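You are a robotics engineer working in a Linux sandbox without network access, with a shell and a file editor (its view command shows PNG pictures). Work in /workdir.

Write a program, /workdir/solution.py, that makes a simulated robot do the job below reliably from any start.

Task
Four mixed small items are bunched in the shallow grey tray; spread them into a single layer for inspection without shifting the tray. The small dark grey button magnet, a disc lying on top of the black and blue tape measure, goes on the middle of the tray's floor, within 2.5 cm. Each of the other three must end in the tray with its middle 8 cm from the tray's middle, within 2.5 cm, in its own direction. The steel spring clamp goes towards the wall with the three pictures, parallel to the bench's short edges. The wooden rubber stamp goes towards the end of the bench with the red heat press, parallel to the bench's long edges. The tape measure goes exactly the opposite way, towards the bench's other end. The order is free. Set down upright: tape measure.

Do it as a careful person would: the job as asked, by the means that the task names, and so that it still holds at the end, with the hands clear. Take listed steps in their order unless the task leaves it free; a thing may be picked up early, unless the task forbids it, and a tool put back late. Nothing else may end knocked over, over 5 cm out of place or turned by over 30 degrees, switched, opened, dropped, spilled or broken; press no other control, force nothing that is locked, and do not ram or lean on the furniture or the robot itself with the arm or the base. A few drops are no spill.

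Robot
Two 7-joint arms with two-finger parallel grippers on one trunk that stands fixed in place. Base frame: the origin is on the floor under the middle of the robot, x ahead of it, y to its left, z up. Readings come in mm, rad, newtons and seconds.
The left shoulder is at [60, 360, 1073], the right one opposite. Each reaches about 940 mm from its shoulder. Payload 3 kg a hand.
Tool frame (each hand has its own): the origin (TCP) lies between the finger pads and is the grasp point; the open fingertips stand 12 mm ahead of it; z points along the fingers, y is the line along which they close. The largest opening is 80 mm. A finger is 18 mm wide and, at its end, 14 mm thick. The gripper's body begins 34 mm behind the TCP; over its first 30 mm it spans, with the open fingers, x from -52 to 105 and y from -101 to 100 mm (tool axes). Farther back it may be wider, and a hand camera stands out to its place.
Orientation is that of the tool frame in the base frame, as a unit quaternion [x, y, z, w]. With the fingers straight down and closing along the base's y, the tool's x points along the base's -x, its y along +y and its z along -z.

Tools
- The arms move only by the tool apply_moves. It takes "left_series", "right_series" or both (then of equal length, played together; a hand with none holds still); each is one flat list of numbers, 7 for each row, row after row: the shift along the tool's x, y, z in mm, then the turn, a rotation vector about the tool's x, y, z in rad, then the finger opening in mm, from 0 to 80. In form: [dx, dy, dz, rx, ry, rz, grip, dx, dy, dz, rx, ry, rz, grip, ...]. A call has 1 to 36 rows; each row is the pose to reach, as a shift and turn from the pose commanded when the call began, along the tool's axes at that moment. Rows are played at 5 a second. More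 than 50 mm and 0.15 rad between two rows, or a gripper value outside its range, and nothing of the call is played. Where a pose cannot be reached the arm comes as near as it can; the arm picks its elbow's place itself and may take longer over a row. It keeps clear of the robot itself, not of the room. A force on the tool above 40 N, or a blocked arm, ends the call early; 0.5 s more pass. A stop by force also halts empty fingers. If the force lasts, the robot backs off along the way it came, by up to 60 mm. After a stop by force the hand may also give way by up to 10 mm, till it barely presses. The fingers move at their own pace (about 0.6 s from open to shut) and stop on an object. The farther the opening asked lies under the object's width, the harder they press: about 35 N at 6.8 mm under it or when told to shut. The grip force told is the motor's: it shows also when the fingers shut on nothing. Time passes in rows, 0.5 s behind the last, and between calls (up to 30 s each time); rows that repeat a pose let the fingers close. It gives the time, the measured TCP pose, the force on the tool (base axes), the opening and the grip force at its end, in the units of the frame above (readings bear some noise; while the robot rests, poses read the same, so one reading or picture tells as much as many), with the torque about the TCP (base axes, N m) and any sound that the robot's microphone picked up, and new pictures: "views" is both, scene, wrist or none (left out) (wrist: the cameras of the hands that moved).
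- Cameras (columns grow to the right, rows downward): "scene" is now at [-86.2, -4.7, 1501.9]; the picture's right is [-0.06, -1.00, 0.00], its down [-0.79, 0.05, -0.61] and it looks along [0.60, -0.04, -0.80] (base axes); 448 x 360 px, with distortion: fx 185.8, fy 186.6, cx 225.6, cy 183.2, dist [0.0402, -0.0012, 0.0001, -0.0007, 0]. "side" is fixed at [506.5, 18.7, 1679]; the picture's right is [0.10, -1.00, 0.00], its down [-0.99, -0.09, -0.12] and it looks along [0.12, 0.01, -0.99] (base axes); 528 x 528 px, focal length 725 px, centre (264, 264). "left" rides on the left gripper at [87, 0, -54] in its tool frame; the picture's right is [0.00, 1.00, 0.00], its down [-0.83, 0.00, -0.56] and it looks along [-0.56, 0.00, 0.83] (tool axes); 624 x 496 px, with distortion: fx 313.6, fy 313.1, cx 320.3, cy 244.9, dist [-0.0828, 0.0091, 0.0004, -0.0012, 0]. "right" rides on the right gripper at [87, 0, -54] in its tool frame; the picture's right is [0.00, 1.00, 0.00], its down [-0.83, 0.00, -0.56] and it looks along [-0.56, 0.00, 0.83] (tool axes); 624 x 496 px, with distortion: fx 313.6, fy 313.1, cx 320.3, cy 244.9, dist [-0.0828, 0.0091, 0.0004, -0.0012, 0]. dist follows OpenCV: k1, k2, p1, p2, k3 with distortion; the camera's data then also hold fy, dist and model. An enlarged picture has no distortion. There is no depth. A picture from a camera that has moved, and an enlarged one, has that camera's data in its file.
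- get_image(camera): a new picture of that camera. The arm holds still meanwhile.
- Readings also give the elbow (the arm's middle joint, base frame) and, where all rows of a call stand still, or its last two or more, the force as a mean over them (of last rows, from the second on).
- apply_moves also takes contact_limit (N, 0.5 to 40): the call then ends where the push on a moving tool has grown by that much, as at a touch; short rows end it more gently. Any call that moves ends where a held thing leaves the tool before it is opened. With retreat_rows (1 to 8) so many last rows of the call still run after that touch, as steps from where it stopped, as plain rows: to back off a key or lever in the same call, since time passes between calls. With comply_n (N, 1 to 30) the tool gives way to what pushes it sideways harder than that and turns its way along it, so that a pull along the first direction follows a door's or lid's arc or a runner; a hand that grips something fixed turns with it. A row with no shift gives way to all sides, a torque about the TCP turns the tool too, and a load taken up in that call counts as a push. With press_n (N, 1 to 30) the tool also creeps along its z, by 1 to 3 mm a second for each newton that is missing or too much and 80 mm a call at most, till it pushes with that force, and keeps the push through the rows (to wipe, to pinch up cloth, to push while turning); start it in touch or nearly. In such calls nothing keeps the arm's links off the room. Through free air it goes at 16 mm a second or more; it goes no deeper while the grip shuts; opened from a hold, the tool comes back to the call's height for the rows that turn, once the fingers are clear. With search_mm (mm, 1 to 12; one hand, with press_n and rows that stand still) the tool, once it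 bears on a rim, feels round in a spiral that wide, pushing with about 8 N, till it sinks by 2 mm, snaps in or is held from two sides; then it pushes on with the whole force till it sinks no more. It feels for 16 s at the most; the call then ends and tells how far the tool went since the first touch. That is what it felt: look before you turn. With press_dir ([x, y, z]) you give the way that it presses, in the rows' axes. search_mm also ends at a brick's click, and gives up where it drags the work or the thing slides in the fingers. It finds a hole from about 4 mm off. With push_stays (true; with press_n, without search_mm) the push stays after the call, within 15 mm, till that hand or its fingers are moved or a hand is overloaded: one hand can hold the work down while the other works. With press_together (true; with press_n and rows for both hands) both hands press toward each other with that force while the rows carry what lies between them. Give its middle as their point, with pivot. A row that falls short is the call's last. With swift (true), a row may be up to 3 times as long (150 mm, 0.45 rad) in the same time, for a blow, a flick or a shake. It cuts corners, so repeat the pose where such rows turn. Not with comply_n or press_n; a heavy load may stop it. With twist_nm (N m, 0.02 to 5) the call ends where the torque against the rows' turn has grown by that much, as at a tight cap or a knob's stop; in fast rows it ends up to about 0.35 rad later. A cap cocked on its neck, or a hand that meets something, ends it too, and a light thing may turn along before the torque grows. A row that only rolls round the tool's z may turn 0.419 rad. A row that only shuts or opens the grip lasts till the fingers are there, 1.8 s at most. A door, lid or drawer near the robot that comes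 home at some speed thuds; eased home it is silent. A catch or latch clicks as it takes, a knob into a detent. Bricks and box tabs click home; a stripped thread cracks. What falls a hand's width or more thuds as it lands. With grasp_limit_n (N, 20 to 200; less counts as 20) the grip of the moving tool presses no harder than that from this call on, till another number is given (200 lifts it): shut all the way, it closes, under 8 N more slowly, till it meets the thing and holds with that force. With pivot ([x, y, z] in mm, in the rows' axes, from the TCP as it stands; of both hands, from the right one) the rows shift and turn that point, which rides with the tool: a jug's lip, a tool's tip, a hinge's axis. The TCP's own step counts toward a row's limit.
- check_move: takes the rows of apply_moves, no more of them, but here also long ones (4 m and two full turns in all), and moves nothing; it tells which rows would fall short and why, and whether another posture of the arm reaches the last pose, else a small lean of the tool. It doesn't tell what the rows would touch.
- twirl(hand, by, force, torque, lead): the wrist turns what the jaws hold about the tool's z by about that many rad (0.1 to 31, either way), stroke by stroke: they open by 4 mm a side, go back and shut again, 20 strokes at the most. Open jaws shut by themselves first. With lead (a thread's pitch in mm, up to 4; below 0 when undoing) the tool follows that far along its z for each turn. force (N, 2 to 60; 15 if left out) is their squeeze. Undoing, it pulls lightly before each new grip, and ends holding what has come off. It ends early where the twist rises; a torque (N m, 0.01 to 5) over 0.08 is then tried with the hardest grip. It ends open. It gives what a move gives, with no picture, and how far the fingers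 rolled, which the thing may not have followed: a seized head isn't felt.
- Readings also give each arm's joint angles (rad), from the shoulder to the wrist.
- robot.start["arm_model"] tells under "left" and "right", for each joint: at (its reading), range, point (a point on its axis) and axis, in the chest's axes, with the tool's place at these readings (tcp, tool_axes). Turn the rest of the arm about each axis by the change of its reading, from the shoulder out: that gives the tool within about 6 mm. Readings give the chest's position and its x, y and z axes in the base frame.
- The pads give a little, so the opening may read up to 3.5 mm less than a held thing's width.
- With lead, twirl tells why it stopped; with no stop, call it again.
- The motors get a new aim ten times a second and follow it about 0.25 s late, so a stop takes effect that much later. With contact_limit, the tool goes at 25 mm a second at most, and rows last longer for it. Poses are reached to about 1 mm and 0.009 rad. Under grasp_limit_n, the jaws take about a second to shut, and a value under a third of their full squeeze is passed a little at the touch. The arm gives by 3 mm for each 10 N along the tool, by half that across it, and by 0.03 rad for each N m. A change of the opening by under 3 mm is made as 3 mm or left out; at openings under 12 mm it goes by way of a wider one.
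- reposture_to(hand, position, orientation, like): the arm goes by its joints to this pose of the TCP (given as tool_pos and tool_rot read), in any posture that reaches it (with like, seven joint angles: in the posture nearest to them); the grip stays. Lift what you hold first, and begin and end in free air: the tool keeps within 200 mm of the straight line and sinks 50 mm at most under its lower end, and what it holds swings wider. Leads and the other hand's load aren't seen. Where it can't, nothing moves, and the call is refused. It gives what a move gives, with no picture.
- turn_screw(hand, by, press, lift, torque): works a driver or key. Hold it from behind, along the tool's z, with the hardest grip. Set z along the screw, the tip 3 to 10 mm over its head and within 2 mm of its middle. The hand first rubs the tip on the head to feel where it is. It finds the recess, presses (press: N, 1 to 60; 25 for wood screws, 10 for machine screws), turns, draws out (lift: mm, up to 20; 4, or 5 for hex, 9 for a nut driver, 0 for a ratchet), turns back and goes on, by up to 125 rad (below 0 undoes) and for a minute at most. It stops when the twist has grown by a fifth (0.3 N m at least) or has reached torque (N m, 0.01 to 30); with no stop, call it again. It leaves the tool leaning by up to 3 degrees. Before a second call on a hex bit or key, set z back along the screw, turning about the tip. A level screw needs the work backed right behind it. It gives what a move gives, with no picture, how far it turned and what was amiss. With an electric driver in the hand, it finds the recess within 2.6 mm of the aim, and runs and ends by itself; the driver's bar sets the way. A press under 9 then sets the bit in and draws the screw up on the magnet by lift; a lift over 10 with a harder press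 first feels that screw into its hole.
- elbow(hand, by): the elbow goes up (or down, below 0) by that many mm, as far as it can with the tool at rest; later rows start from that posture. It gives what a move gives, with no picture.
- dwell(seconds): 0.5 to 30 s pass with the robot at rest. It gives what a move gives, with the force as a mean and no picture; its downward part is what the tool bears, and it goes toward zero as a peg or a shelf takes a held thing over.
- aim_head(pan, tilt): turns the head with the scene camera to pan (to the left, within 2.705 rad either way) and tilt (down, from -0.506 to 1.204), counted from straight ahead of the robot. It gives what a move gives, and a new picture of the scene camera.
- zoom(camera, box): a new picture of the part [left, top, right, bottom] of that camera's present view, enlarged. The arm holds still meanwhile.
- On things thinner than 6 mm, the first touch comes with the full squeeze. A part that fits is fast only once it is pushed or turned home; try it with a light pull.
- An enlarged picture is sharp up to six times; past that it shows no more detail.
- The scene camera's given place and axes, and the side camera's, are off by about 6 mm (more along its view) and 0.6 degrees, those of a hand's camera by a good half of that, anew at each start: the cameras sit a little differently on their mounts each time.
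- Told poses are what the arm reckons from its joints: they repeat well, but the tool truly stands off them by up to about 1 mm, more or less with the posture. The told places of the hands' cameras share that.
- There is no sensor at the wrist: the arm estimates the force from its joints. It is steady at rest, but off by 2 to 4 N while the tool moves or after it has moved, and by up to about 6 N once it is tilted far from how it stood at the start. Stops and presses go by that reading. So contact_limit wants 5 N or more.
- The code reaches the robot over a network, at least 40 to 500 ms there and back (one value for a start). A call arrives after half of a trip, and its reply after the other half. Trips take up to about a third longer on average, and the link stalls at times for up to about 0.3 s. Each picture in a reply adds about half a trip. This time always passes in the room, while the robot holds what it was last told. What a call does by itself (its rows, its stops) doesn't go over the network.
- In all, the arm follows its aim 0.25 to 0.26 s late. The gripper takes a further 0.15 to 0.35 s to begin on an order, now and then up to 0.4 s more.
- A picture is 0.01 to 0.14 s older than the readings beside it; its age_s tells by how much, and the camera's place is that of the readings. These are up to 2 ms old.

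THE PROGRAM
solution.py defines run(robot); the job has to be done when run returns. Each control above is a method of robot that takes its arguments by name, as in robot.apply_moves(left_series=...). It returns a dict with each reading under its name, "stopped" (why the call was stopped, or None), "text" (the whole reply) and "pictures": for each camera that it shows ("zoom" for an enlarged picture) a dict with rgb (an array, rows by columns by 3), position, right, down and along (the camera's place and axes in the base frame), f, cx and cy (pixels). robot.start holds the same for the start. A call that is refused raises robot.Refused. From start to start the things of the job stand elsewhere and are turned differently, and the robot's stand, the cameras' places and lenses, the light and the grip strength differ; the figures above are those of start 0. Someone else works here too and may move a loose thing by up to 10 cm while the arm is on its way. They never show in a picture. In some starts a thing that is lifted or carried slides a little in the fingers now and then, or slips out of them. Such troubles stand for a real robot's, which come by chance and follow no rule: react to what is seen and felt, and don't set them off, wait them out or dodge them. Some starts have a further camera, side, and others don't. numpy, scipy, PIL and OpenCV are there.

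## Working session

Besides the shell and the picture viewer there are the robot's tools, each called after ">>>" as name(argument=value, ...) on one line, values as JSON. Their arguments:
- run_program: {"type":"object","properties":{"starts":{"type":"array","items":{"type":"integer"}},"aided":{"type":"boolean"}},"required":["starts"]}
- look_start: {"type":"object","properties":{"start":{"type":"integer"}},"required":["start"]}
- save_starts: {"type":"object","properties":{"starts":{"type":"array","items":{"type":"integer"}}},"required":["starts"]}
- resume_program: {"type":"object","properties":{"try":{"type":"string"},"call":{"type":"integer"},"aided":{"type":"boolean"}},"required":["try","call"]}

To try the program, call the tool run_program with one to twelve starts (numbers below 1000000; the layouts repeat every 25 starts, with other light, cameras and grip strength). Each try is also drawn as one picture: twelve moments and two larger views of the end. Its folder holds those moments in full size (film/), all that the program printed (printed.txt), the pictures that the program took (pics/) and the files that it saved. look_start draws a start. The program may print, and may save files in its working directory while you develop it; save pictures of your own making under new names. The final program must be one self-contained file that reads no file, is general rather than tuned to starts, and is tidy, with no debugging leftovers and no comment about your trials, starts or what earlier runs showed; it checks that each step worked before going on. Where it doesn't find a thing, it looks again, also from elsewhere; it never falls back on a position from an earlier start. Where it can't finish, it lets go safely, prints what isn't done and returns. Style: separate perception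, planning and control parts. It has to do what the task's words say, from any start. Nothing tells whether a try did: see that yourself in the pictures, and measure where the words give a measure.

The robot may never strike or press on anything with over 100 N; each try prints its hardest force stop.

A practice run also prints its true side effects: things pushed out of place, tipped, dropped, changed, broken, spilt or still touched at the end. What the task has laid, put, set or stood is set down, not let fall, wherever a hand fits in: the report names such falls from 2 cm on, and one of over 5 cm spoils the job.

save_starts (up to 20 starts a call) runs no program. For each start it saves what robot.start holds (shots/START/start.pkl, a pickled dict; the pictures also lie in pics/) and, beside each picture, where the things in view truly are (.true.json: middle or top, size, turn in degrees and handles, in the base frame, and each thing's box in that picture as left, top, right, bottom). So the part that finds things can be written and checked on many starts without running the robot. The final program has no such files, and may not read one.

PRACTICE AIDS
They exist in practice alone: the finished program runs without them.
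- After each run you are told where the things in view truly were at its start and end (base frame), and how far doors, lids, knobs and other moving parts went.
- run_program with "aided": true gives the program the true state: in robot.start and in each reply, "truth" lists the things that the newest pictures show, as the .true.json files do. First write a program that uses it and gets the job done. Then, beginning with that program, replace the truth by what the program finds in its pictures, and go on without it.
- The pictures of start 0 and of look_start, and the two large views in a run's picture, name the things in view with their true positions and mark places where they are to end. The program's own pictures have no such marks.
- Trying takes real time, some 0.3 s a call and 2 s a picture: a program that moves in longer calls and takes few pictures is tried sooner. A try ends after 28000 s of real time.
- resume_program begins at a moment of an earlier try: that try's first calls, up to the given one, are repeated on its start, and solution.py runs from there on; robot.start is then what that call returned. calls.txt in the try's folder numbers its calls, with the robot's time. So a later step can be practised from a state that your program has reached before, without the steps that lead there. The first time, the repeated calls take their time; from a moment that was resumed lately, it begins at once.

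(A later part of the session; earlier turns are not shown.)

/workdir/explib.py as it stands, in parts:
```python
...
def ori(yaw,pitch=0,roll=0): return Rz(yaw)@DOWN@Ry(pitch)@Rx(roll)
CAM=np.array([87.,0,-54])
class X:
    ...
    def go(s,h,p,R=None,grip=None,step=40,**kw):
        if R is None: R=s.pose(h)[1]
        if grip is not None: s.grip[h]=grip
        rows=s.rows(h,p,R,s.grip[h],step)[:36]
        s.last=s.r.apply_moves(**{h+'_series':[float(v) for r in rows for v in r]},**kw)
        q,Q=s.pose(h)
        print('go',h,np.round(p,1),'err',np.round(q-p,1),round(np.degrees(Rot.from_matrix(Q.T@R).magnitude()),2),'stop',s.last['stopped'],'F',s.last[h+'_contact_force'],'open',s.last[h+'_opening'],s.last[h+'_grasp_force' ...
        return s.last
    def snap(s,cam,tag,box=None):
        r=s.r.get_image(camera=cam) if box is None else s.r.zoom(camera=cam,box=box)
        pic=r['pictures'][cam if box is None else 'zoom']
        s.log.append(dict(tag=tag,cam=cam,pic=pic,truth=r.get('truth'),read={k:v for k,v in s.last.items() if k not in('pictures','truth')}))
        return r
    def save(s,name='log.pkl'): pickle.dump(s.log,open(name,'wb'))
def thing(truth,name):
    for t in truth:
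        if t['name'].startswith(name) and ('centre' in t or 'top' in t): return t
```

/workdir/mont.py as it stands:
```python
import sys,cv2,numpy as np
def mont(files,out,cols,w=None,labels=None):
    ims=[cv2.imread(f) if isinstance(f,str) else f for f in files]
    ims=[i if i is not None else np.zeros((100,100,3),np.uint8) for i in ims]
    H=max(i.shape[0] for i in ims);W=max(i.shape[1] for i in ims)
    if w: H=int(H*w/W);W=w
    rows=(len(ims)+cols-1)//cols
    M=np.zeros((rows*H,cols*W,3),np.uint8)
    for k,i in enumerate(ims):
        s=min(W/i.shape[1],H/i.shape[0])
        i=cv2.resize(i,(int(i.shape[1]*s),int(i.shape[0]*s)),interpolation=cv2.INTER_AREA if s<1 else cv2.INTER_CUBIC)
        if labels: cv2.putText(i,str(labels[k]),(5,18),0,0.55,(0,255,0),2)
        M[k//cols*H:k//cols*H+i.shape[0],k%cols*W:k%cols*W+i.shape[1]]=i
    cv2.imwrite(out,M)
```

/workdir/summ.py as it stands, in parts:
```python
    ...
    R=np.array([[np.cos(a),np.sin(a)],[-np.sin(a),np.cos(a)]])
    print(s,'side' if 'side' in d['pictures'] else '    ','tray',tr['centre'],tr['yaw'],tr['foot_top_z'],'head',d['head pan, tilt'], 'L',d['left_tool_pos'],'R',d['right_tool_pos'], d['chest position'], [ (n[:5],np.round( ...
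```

View /workdir/v/a.png

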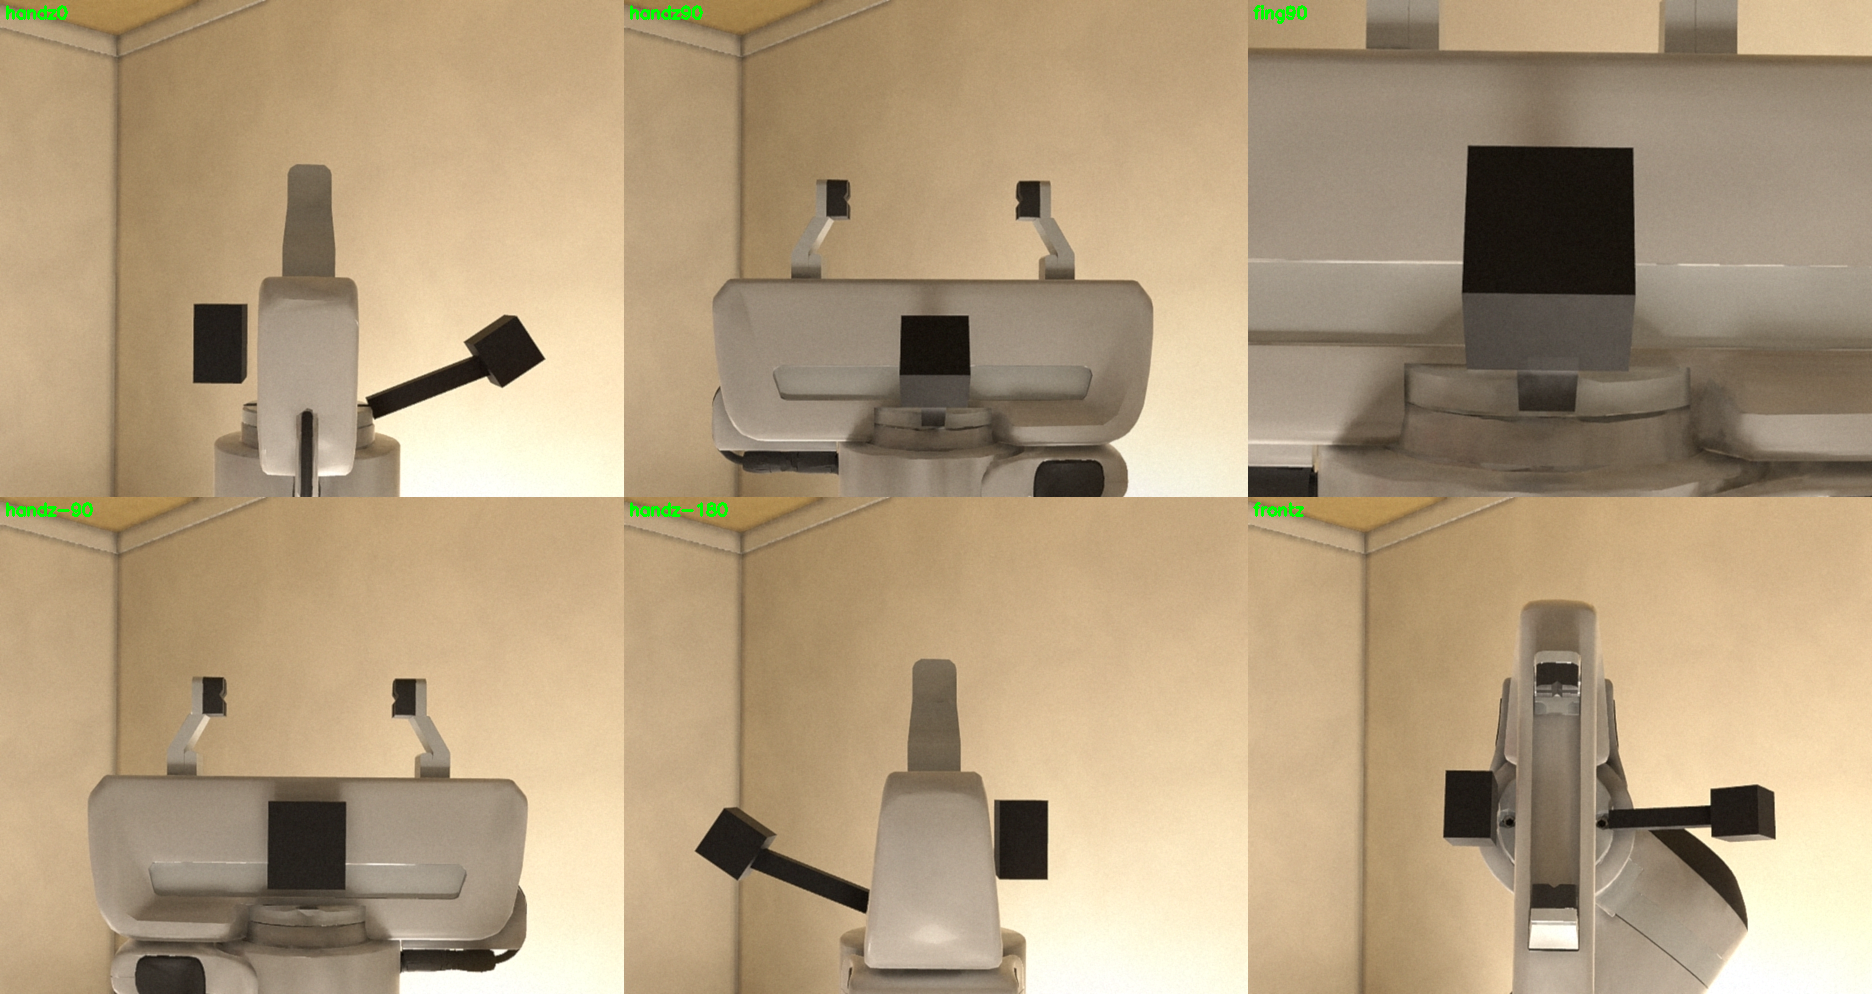

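```bash
cd /workdir; cat >> explib.py <<'E'
def look(x,h,target,dist,yaw,elev):
    """camera axis through target; elev 90 = straight down; yaw = tool yaw"""
    R=ori(yaw,-(elev-56.0))
    a=R@np.array([-.56,0,.829])
    if abs(np.degrees(np.arcsin(-a[2]))-min(elev,180-elev))>2:
        R=ori(yaw,(elev-56.0)); a=R@np.array([-.56,0,.829])
    p=np.array(target)-a*dist-R@CAM
    x.go(h,p,R)
E
cat > e2.py <<'E'
def run(robot):
    x=X(robot); T=robot.start['truth']
    tray=np.array(thing(T,'tray').get('top',thing(T,'tray').get('centre')))
    x.go('right',[450,-380,1050],ori(0))
    h='left'
    for yaw in (0,-45,45,-135):
        look(x,h,[tray[0],tray[1],780],300,yaw,90); x.snap(h,f'top{yaw}'); x.snap(h,f'topz{yaw}',[150,110,490,380])
    for n in ('rubber','steel','tape'):
        c=np.array(thing(T,n)['centre'])
        for yaw,el in ((-45,90),(-45,35),(45,35)):
            look(x,h,c,260,yaw,el); x.snap(h,f'{n}_{yaw}_{el}',[240,181,400,309])
    x.save()
E
cat explib.py e2.py > solution.py
```

```text
(no output)
```

>>> run_program(starts=[2], aided=true)

```text
start 2: the program ran to its end; ended at 46 s after 31 calls; force stops 0; side effects: none; picture: runs/004_start2/film.png
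truly, at the start (base frame, mm): rubber stamp middle [659.0, 37.0, 803.0], turned -135.0 degrees; tray for finished work top [659.0, -48.0, 764.0], turned -135.0 degrees; steel spring clamp middle [623.0, -83.0, 773.0], turned -135.0 degrees; button magnet middle [578.0, -42.0, 833.0], turned -137.0 degrees; tape measure middle [577.0, -44.0, 797.0], turned -135.0 degrees; clamp arm middle [639.0, -98.0, 773.0], turned to 0.0 degrees (shut -32.0, open 0.0); tray for finished work middle [659.0, -48.0, 777.0], turned -135.0 degrees
truly, at the end (base frame, mm): rubber stamp middle [659.0, 37.0, 803.0], turned -135.0 degrees; tray for finished work top [659.0, -48.0, 764.0], turned -135.0 degrees; steel spring clamp middle [623.0, -83.0, 773.0], turned -135.0 degrees; button magnet middle [578.0, -42.0, 833.0], turned -137.0 degrees; tape measure middle [577.0, -44.0, 797.0], turned -135.0 degrees; clamp arm middle [639.0, -98.0, 773.0], turned to 0.0 degrees (shut -32.0, open 0.0); tray for finished work middle [659.0, -48.0, 777.0], turned -135.0 degrees
truly, parts that move: clamp arm turns from -32 (shut) to 0 (open) degrees: 0 at the start, 0 to 0 on the way, 0 at the end
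go right [ 450 -380 1050] err [-0.5 -0.3 -0.1] 0.34 stop None F [0.6, -1.3, 1.0] open 80.0 0.2 q [-0.049, -0.463, -0.005, 2.597, 0.002, 1.005, -0.051] t 1.3
go left [700.7 -48.  986.7] err [-42.3  44.8  18.1] 6.6 stop None F [2.3, -0.3, 0.4] open 80.0 0.0 q [0.412, 1.08, 0.199, 0.522, 0.066, 1.963, 0.555] t 4.0
go left [688.5 -77.5 986.7] err [-29.6  74.1  18.2] 44.88 stop None F [2.1, -1.1, 1.2] open 80.0 0.0 q [0.419, 1.11, 0.195, 0.464, 0.065, 1.988, 0.55] t 5.7
go left [688.5 -18.5 986.7] err [-0.1  0.1  0.3] 0.63 stop None F [0.7, -1.5, 1.2] open 80.0 0.1 q [0.274, 0.869, 0.216, 1.021, 0.398, 1.491, 1.147] t 8.4
go left [629.5 -77.5 986.7] err [29.1 29.4 -0.2] 90.08 stop None F [1.4, -1.2, 1.3] open 80.0 0.0 q [1.604, 0.923, -1.232, 1.801, 1.524, 0.782, 2.073] t 13.6
go left [688.5   7.5 969.7] err [-12.1 -20.8   7.4] 68.53 stop None F [2.3, -1.2, -0.5] open 80.0 0.0 q [0.569, 1.241, -0.714, 0.421, 1.086, 2.007, 0.801] t 19.1
go left [579.4 116.6 932.8] err [-0.1  1.1 -0.2] 0.15 stop None F [2.6, -0.8, 0.3] open 80.0 0.0 q [1.489, 0.37, -1.03, 2.286, 0.995, 0.48, -1.101] t 22.8
go left [579.4 -42.6 932.8] err [-0.4 -0.4 -0.2] 0.44 stop None F [0.1, -0.1, -0.3] open 80.0 0.1 q [1.765, 1.122, -1.321, 1.745, 0.815, 1.073, 1.063] t 26.4
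go left [ 652.5 -112.5  939.7] err [-22.6  22.3  -1.9] 32.79 stop None F [1.6, -0.2, 0.1] open 80.0 0.0 q [0.892, 1.272, -0.848, 0.471, 0.712, 1.881, 0.264] t 29.8
go left [543.4  -3.4 902.8] err [-1.3 -0.5  0.6] 0.21 stop None F [2.0, -1.6, 0.6] open 80.0 0.1 q [1.602, 0.538, -0.923, 2.176, 1.103, 0.456, -0.93] t 32.5
go left [ 543.4 -162.6  902.8] err [ 1.2  0.8 -1.1] 0.45 stop None F [2.1, 0.2, 0.8] open 80.0 0.0 q [1.703, 1.227, -1.234, 1.419, 0.792, 1.196, 1.304] t 36.1
go left [606.5 -73.5 963.7] err [-11.3 -14.5 -10.4] 17.62 stop None F [0.9, -0.1, -0.5] open 80.0 0.0 q [0.911, 1.237, -0.798, 0.482, 0.658, 2.009, 0.051] t 39.6
go left [497.4  35.6 926.8] err [-0.9 -0.5 -0.8] 0.21 stop None F [1.0, -1.5, 0.8] open 80.0 0.0 q [1.796, 0.309, -1.079, 2.405, 0.934, 0.339, -0.855] t 42.4
go left [ 497.4 -123.6  926.8] err [ 1.5  0.6 -0.2] 0.61 stop None F [2.9, 0.9, 1.0] open 80.0 0.1 q [1.915, 1.129, -1.311, 1.71, 0.778, 1.136, 1.251] t 46.1
```

```bash
cd /workdir; python3 -c "
from mont import *
import pickle,glob
L=pickle.load(open('runs/004_start2/log.pkl','rb'))
z=L[8:]
mont([l['pic']['rgb'][...,::-1].copy() for l in z],'v/a.png',3,labels=[l['tag'] for l in z])
z=[L[i] for i in (0,1,4,5,6,7)]
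mont([l['pic']['rgb'][...,::-1].copy() for l in z],'v/b.png',3,labels=[l['tag'] for l in z])
"
```

```text
(no output)
```

View /workdir/v/a.png

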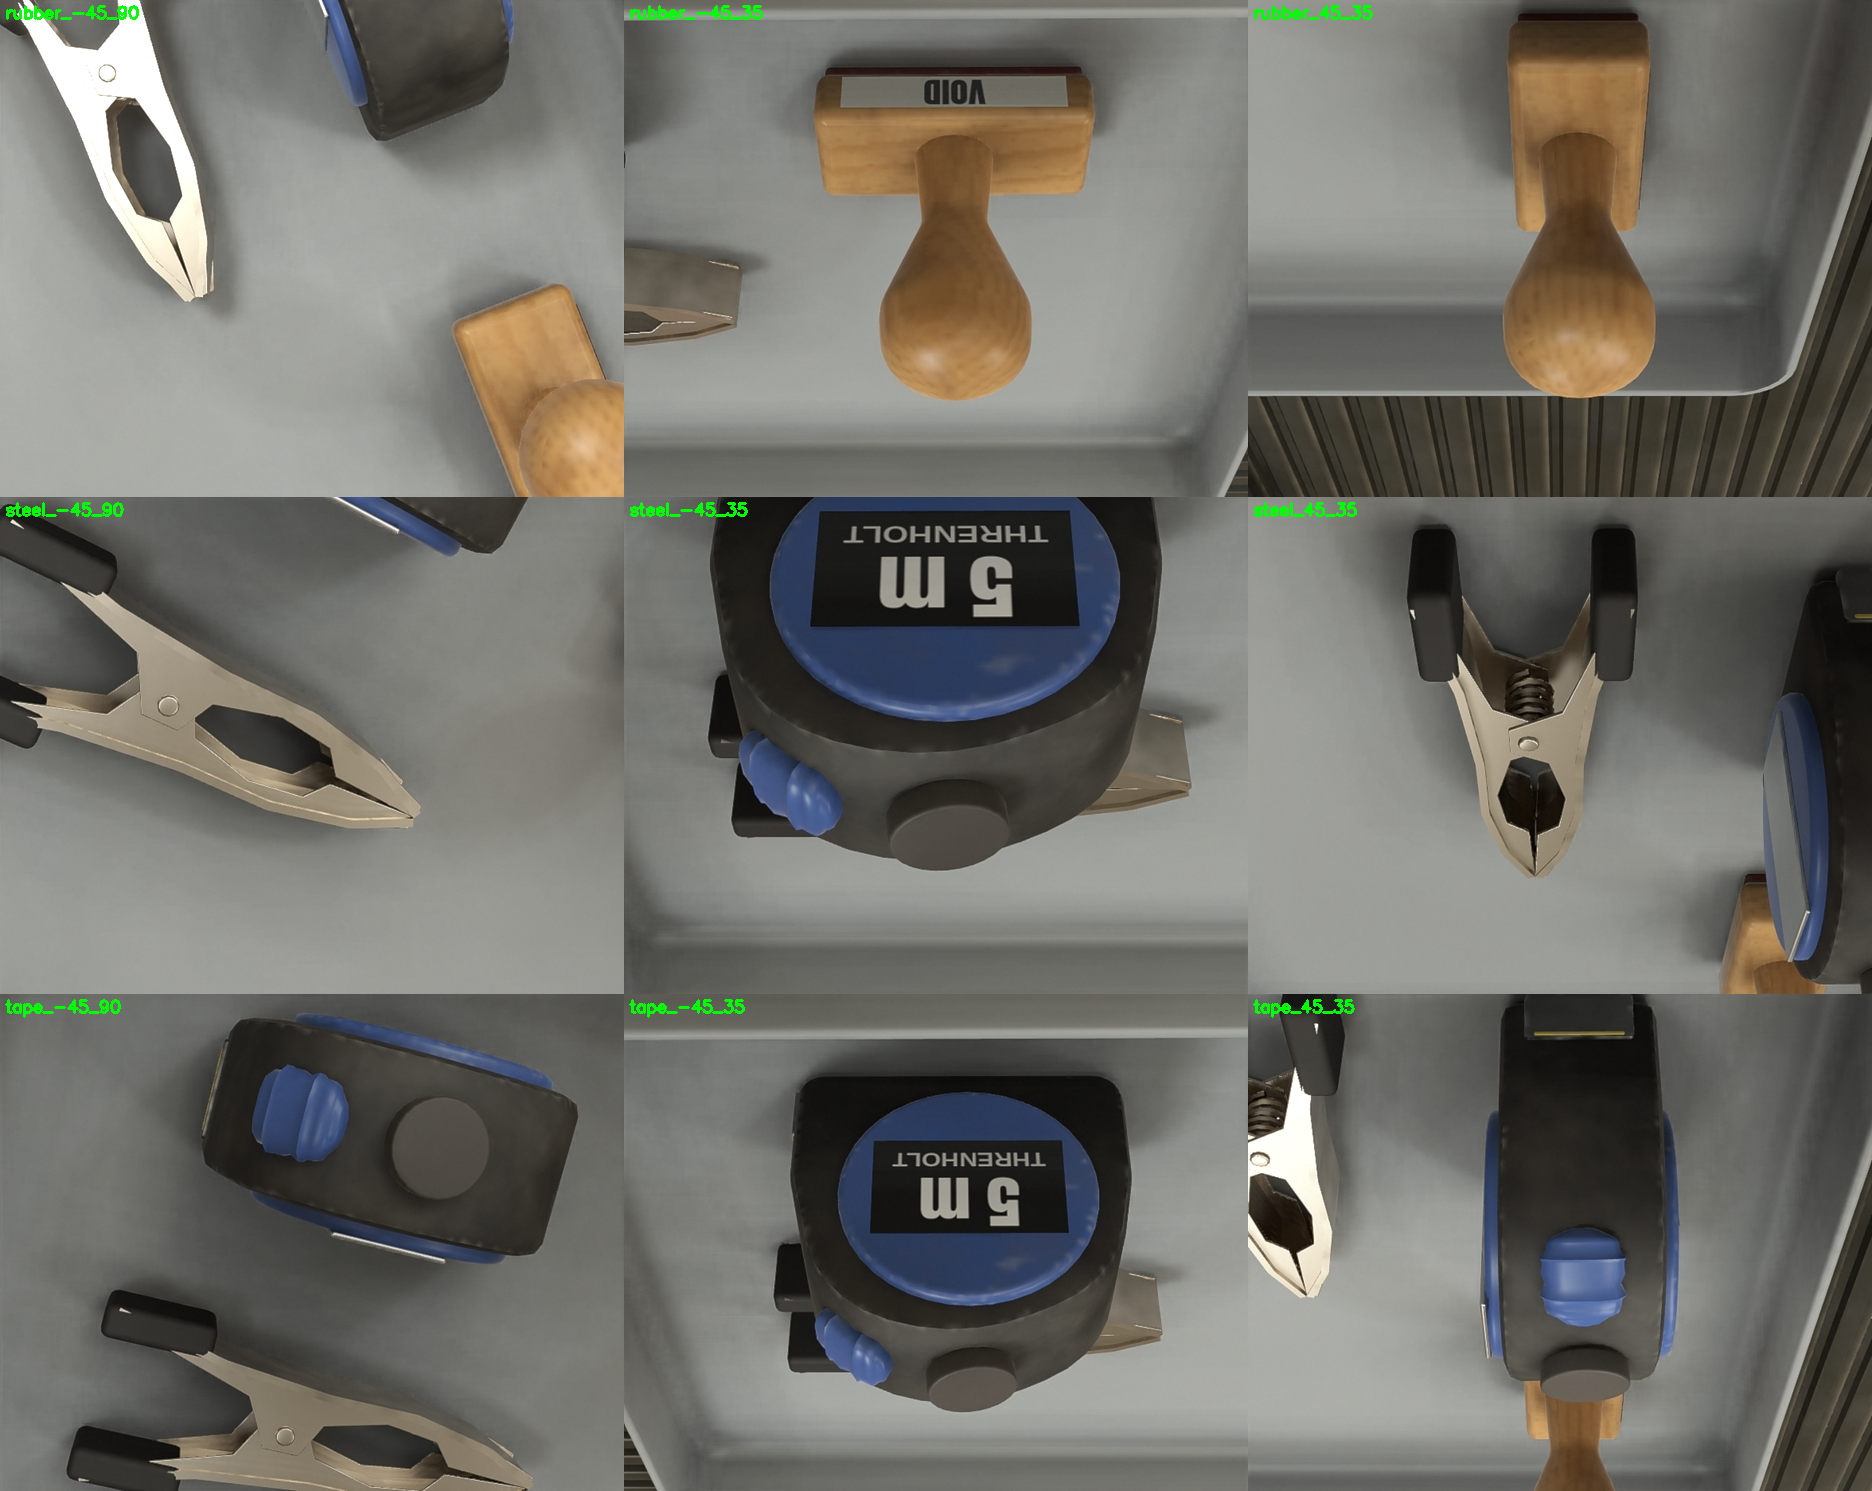

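View /workdir/v/b.png

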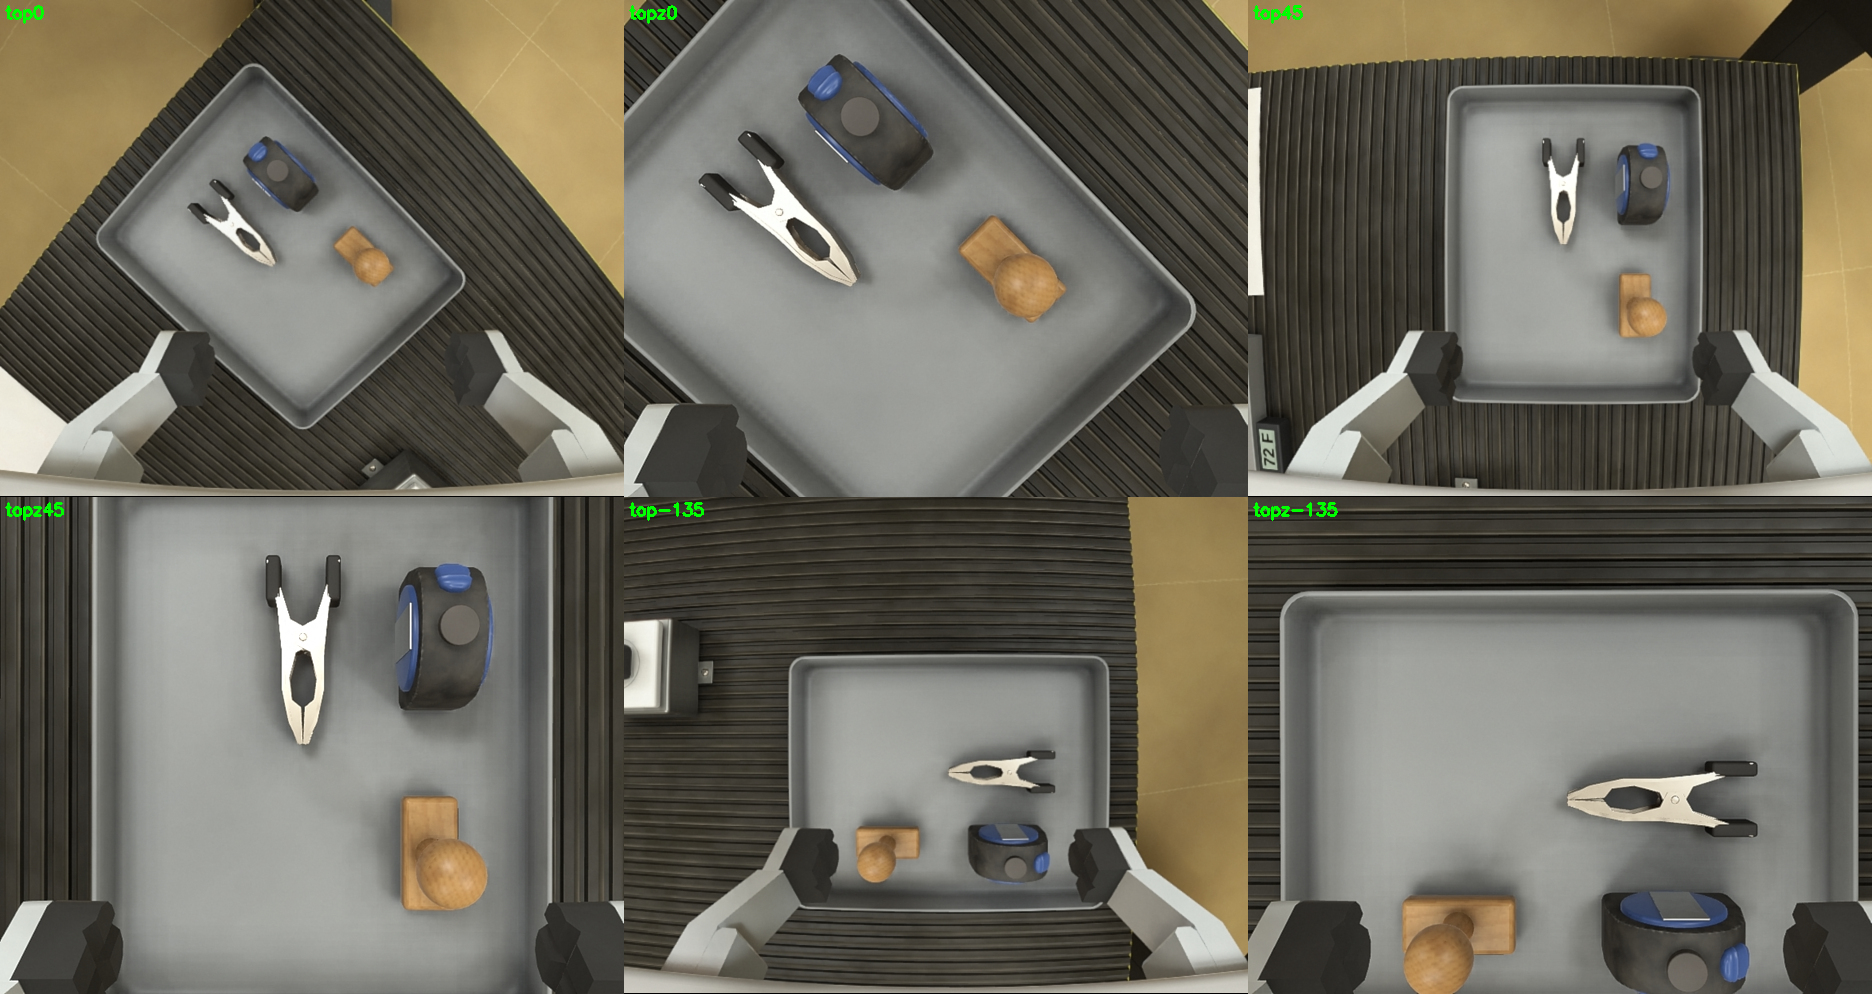

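```bash
cd /workdir; cat > devlib.py <<'E'
import numpy as np, cv2, pickle
from mont import mont
def proj(pic,P):
    d=np.asarray(P,float)-pic['position']; z=d@pic['along']; x=d@pic['right']/z; y=d@pic['down']/z
    if 'dist' in pic and pic['dist'] is not None:
        k1,k2,p1,p2,k3=pic['dist']; r2=x*x+y*y; s=1+k1*r2+k2*r2*r2+k3*r2**3
        x,y=x*s+2*p1*x*y+p2*(r2+2*x*x), y*s+p1*(r2+2*y*y)+2*p2*x*y
    return np.stack([pic['f']*x+pic['cx'],pic.get('fy',pic['f'])*y+pic['cy']],-1)
def plane(pic,o,u,v,ru,rv,s=6,grid=10):
    a=np.arange(ru[0],ru[1],1/s); b=np.arange(rv[1],rv[0],-1/s)
    A,B=np.meshgrid(a,b); P=np.array(o)+A[...,None]*np.array(u)+B[...,None]*np.array(v)
    m=(proj(pic,P)-0.5).astype(np.float32)
    im=cv2.remap(pic['rgb'][...,::-1].copy(),m[...,0],m[...,1],cv2.INTER_CUBIC)
    im=(255*(im/255.)**0.7).astype(np.uint8)
    if grid:
        ov=im.copy()
        for g in range(int(np.ceil(ru[0]/grid))*grid,int(ru[1]),grid):
            x=int(round((g-ru[0])*s)); cv2.line(ov,(x,0),(x,im.shape[0]),(0,255,0) if g else (0,0,255),1); cv2.putText(im,str(g),(x+1,im.shape[0]-3),0,0.35,(0,255,255),1)
        for g in range(int(np.ceil(rv[0]/grid))*grid,int(rv[1]),grid):
            y=int(round((rv[1]-g)*s)); cv2.line(ov,(0,y),(im.shape[1],y),(0,255,0) if g else (0,0,255),1); cv2.putText(im,str(g),(1,y-1),0,0.35,(0,255,255),1)
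        im=cv2.addWeighted(im,0.65,ov,0.35,0)
    return im
E
python3 -c "
from devlib import *
L={l['tag']:l['pic'] for l in pickle.load(open('runs/004_start2/log.pkl','rb'))}
u=np.array([-1,-1,0])/2**.5; v=np.array([1,-1,0])/2**.5; w=np.array([0,0,1.])
S=np.array([659,37,764.]);C=np.array([623,-83,764.]);T=np.array([577,-44,764.])
ims=[plane(L['topz45'],C+17*w,u,v,(-60,60),(-25,45),7),
plane(L['tape_-45_35'],T-16*v,u,w,(-50,50),(-10,80),7),
plane(L['tape_-45_90'],T+50*w,u,v,(-50,50),(-35,35),7),
plane(L['rubber_-45_35'],S-14*v,u,w,(-50,50),(-10,40),7),
plane(L['rubber_-45_35'],S,u,w,(-50,50),(10,90),7),
plane(L['topz45'],S+20*w,u,v,(-50,50),(-35,35),7)]
mont(ims,'v/a.png',2)
"
```

```text
(no output)
```

View /workdir/v/a.png

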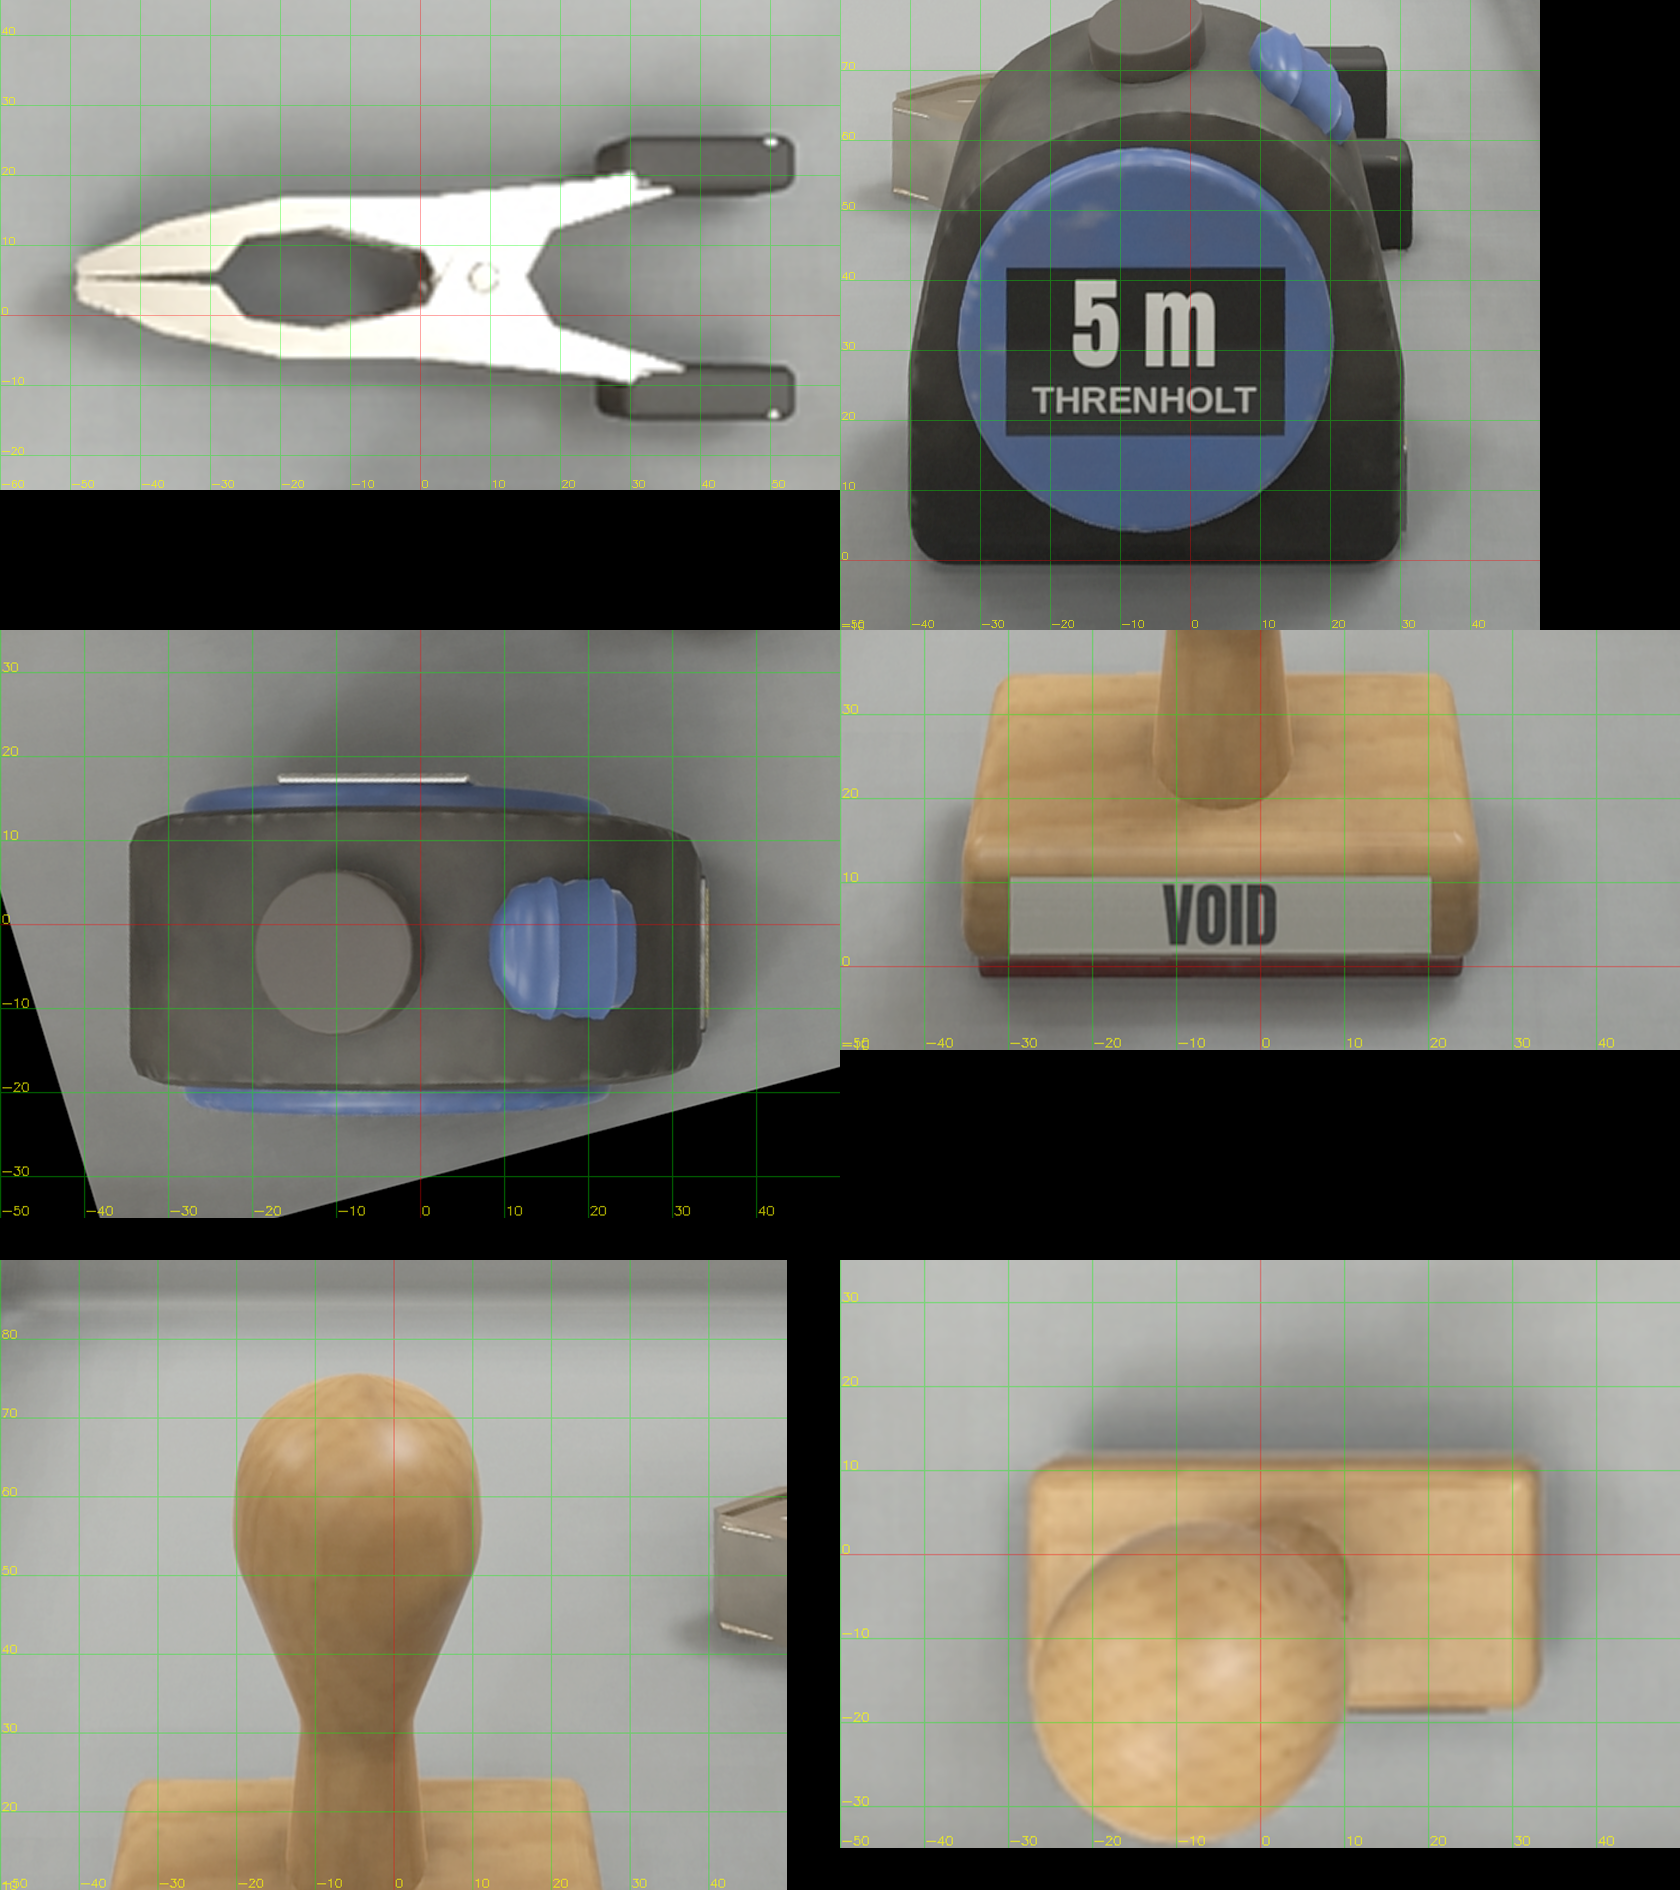

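```bash
cd /workdir; cat > e3.py <<'E'
U=np.array([-1,-1,0])/2**.5; V=np.array([1,-1,0])/2**.5; W=np.array([0,0,1.])
def run(robot):
    x=X(robot); T=robot.start['truth']
    t=thing(T,'tray'); O=np.array(t.get('top',t.get('centre'))); O[2]=764
    P=lambda a,b,c: O+a*U+b*V+c*W
    def rel(tag=''):
        T=robot.get_image(camera='side')['truth']
        print('  TRUTH',tag,[(t['name'][:6],np.round([(np.array(t['centre'])-O)@a for a in (U,V,W)],1).tolist(),t.get('yaw'),t.get('tilt')) for t in T if 'size' in t and 'centre' in t])
    def grip(h,g):
        x.grip[h]=g; x.last=robot.apply_moves(**{h+'_series':[0,0,0,0,0,0,g]}); print('  grip',g,x.last[h+'_opening'],x.last[h+'_grasp_force'],x.last[h+'_tool_pos'],x.last[h+'_contact_force'],x.last['time'],x.last['stopped'])
    x.go('right',[420,-420,1080],ori(0))
    h='left'; R=ori(45)
    m=np.array(thing(T,'button')['centre'])
    x.go(h,m+[0,0,80],R,grip=26); x.go(h,m+[0,0,20],R); x.snap(h,'m')
    x.go(h,m+[0,0,5],R,step=1.5,contact_limit=5); print(x.last['text'])
    x.last=robot.dwell(seconds=0.5); print(x.last[h+'_tool_pos'],x.last[h+'_contact_force'])
    rel('touch'); grip(h,0); rel('grip'); x.snap(h,'m2')
    x.go(h,m+[0,0,30],R); rel('lift')
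    x.go(h,P(-14,0,100),R); x.go(h,P(-14,0,22),R); x.go(h,P(-14,0,8),R,step=1.5,contact_limit=5); rel('down'); grip(h,26); rel('open')
    x.go(h,P(-14,0,120),R,grip=26)
    x.go(h,P(55,-61,110),R,grip=52); x.go(h,P(55,-61,46),R); grip(h,0); rel('tape grip'); x.snap(h,'t')
    x.go(h,P(55,-61,60),R); rel('lift')
    R2=ori(0)
    x.go(h,P(100,-60,60),R2); x.go(h,P(100,-60,41),R2,step=1.5,contact_limit=5); rel('down'); grip(h,48); rel('open')
    x.go(h,P(100,-60,120),R2)
    x.go(h,P(40,10.5,100),R,grip=40); x.go(h,P(40,10.5,14),R,contact_limit=8); grip(h,0); rel('clamp grip'); x.snap(h,'c')
    x.go(h,P(40,10.5,30),R); rel('lift')
    x.go(h,P(-10,74,30),R); x.go(h,P(-10,74,9),R,step=1.5,contact_limit=5); rel('down'); grip(h,32); rel('open'); x.snap(h,'c2')
    x.go(h,P(-10,74,130),R)
    x.go(h,P(-60,-60,110),R,grip=50); x.go(h,P(-60,-60,61),R); grip(h,0); rel('stamp grip')
    x.go(h,P(-60,-60,75),R); x.go(h,P(-80,0,75),R); rel('carried'); x.go(h,P(-80,0,56),R,step=1.5,contact_limit=5); rel('down'); grip(h,44); rel('open')
    x.go(h,P(-80,0,130),R)
    x.go(h,P(-14,0,120),R,grip=30);x.go(h,P(-14,0,20),R); x.go(h,P(-14,0,8),R,step=1.5,contact_limit=5); grip(h,0); rel('mag grip')
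    x.go(h,P(-14,0,28),R); rel('lift'); x.go(h,P(0,0,28),R); x.go(h,P(0,0,8),R,step=3,contact_limit=5); grip(h,26); rel('open')
    x.go(h,P(0,0,130),R)
    x.save()
E
cat explib.py e3.py > solution.py
```

```text
(no output)
```

>>> run_program(starts=[7], aided=true)

```text
start 7: the program ran to its end; ended at 69 s after 70 calls; force stops 1, the hardest at 53 N; side effects: none; picture: runs/005_start7/film.png
truly, at the start (base frame, mm): rubber stamp middle [675.0, 160.0, 803.0], turned -135.0 degrees; tray for finished work top [675.0, 75.0, 764.0], turned -135.0 degrees; steel spring clamp middle [639.0, 40.0, 773.0], turned -135.0 degrees; button magnet middle [594.0, 81.0, 833.0], turned -137.0 degrees; tape measure middle [593.0, 79.0, 797.0], turned -135.0 degrees; clamp arm middle [654.0, 25.0, 773.0], turned to 0.0 degrees (shut -32.0, open 0.0); tray for finished work middle [675.0, 75.0, 777.0], turned -135.0 degrees
truly, at the end (base frame, mm): rubber stamp middle [734.0, 133.0, 803.0], turned -135.0 degrees; tray for finished work top [675.0, 75.0, 764.0], turned -135.0 degrees; steel spring clamp middle [718.0, 22.0, 773.0], turned -135.0 degrees; button magnet middle [674.0, 73.0, 766.0], turned -140.0 degrees; tape measure middle [562.0, 47.0, 797.0], turned 180.0 degrees; tray for finished work middle [675.0, 75.0, 777.0], turned -135.0 degrees; clamp arm middle [733.0, 7.0, 773.0], turned to 0.0 degrees (shut -32.0, open 0.0); press plug middle [1001.0, 131.0, 814.0], turned 135.0 degrees
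truly, parts that move: clamp arm turns from -32 (shut) to 0 (open) degrees: 0 at the start, 0 to 0 on the way, 0 at the end
 left [684.9  84.9 884. ] err [-0.8 -0.2  0.7] 0.37 stop None F [-0.5, 0.4, -0.1] open 30.1 0.1 q [0.246, 0.628, 0.195, 1.67, -0.154, 0.853, 1.286] t 56.3
go left [684.9  84.9 784. ] err [ 1.  -0.1  5. ] 0.18 stop stopped in row 3 (left hand): the force on the tool passed its limit at 53 N (the readings are from after the stop); the commanded pose is now the measured one F [-0.2, -1.0, -0.8] open 30.1 0.2 q [0.276, 0.806, 0.157, 1.634, -0.175, 0.716, 1.306] t 57.7
go left [684.9  84.9 772. ] err [0.9 0.1 3.8] 0.21 stop stopped in row 12 (left hand): the force on the tool changed by as much as was asked; the commanded pose now lies on the row's line, as far along as the tool got F [-0.2, 0.2, -0.4] open 30.1 0.0 q [0.278, 0.833, 0.154, 1.625, -0.175, 0.698, 1.306] t 60.9
  grip 0 16.8 29.0 [685.8, 85.0, 775.8] [-0.2, 0.3, -0.3] 62.2 None
  TRUTH mag grip [('rubber', [-82.7, 0.7, 39.0], -135.0, 0), ('steel ', [0.0, 69.3, 9.0], -136.0, 0), ('button', [-12.7, 1.4, 2.0], -137.0, 0), ('tape m', [99.7, -60.1, 33.0], 180.0, 1), ('tray f', [0.0, 0.0, 13.0], -135.0, 0), ('press ', [-270.1, 190.9, 50.0], 135.0, 0)]
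go left [684.9  84.9 792. ] err [-0.9  0.4 -0.4] 0.35 stop None F [-1.2, -0.5, -1.1] open 16.8 28.8 q [0.274, 0.796, 0.159, 1.644, -0.171, 0.716, 1.297] t 63.1
  TRUTH lift [('rubber', [-82.7, 0.7, 39.0], -135.0, 0), ('steel ', [0.0, 69.3, 9.0], -136.0, 0), ('button', [-12.0, -0.7, 18.0], -138.0, 0), ('tape m', [99.7, -60.1, 33.0], 180.0, 1), ('tray f', [0.0, 0.0, 13.0], -135.0, 0), ('press ', [-270.1, 190.9, 50.0], 135.0, 0)]
go left [675.  75. 792.] err [0.6 0.4 1.2] 0.28 stop None F [-0.6, 0.0, -0.9] open 16.8 28.7 q [0.293, 0.784, 0.157, 1.663, -0.171, 0.707, 1.325] t 63.9
go left [675.  75. 772.] err [ 0.  -0.4  4.1] 0.21 stop stopped in row 8 (left hand): the force on the tool changed by as much as was asked; the commanded pose now lies on the row's line, as far along as the tool got F [0.4, -0.2, 0.1] open 16.8 29.0 q [0.3, 0.817, 0.148, 1.655, -0.175, 0.682, 1.328] t 66.2
  grip 26 25.5 0.0 [675.0, 74.5, 776.1] [0.5, -0.4, -0.2] 67.7 None
  TRUTH open [('rubber', [-82.7, 0.7, 39.0], -135.0, 0), ('steel ', [7.1, 67.9, 9.0], -135.0, 0), ('button', [2.1, 0.7, 2.0], -140.0, 0), ('tape m', [99.7, -60.1, 33.0], 180.0, 1), ('tray f', [0.0, 0.0, 13.0], -135.0, 0), ('press ', [-270.1, 190.9, 50.0], 135.0, 0)]
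go left [675.  75. 894.] err [0.1 0.  0.3] 0.42 stop None F [0.6, -0.1, -0.4] open 25.5 0.2 q [0.281, 0.6, 0.176, 1.686, -0.126, 0.866, 1.288] t 69.0
```

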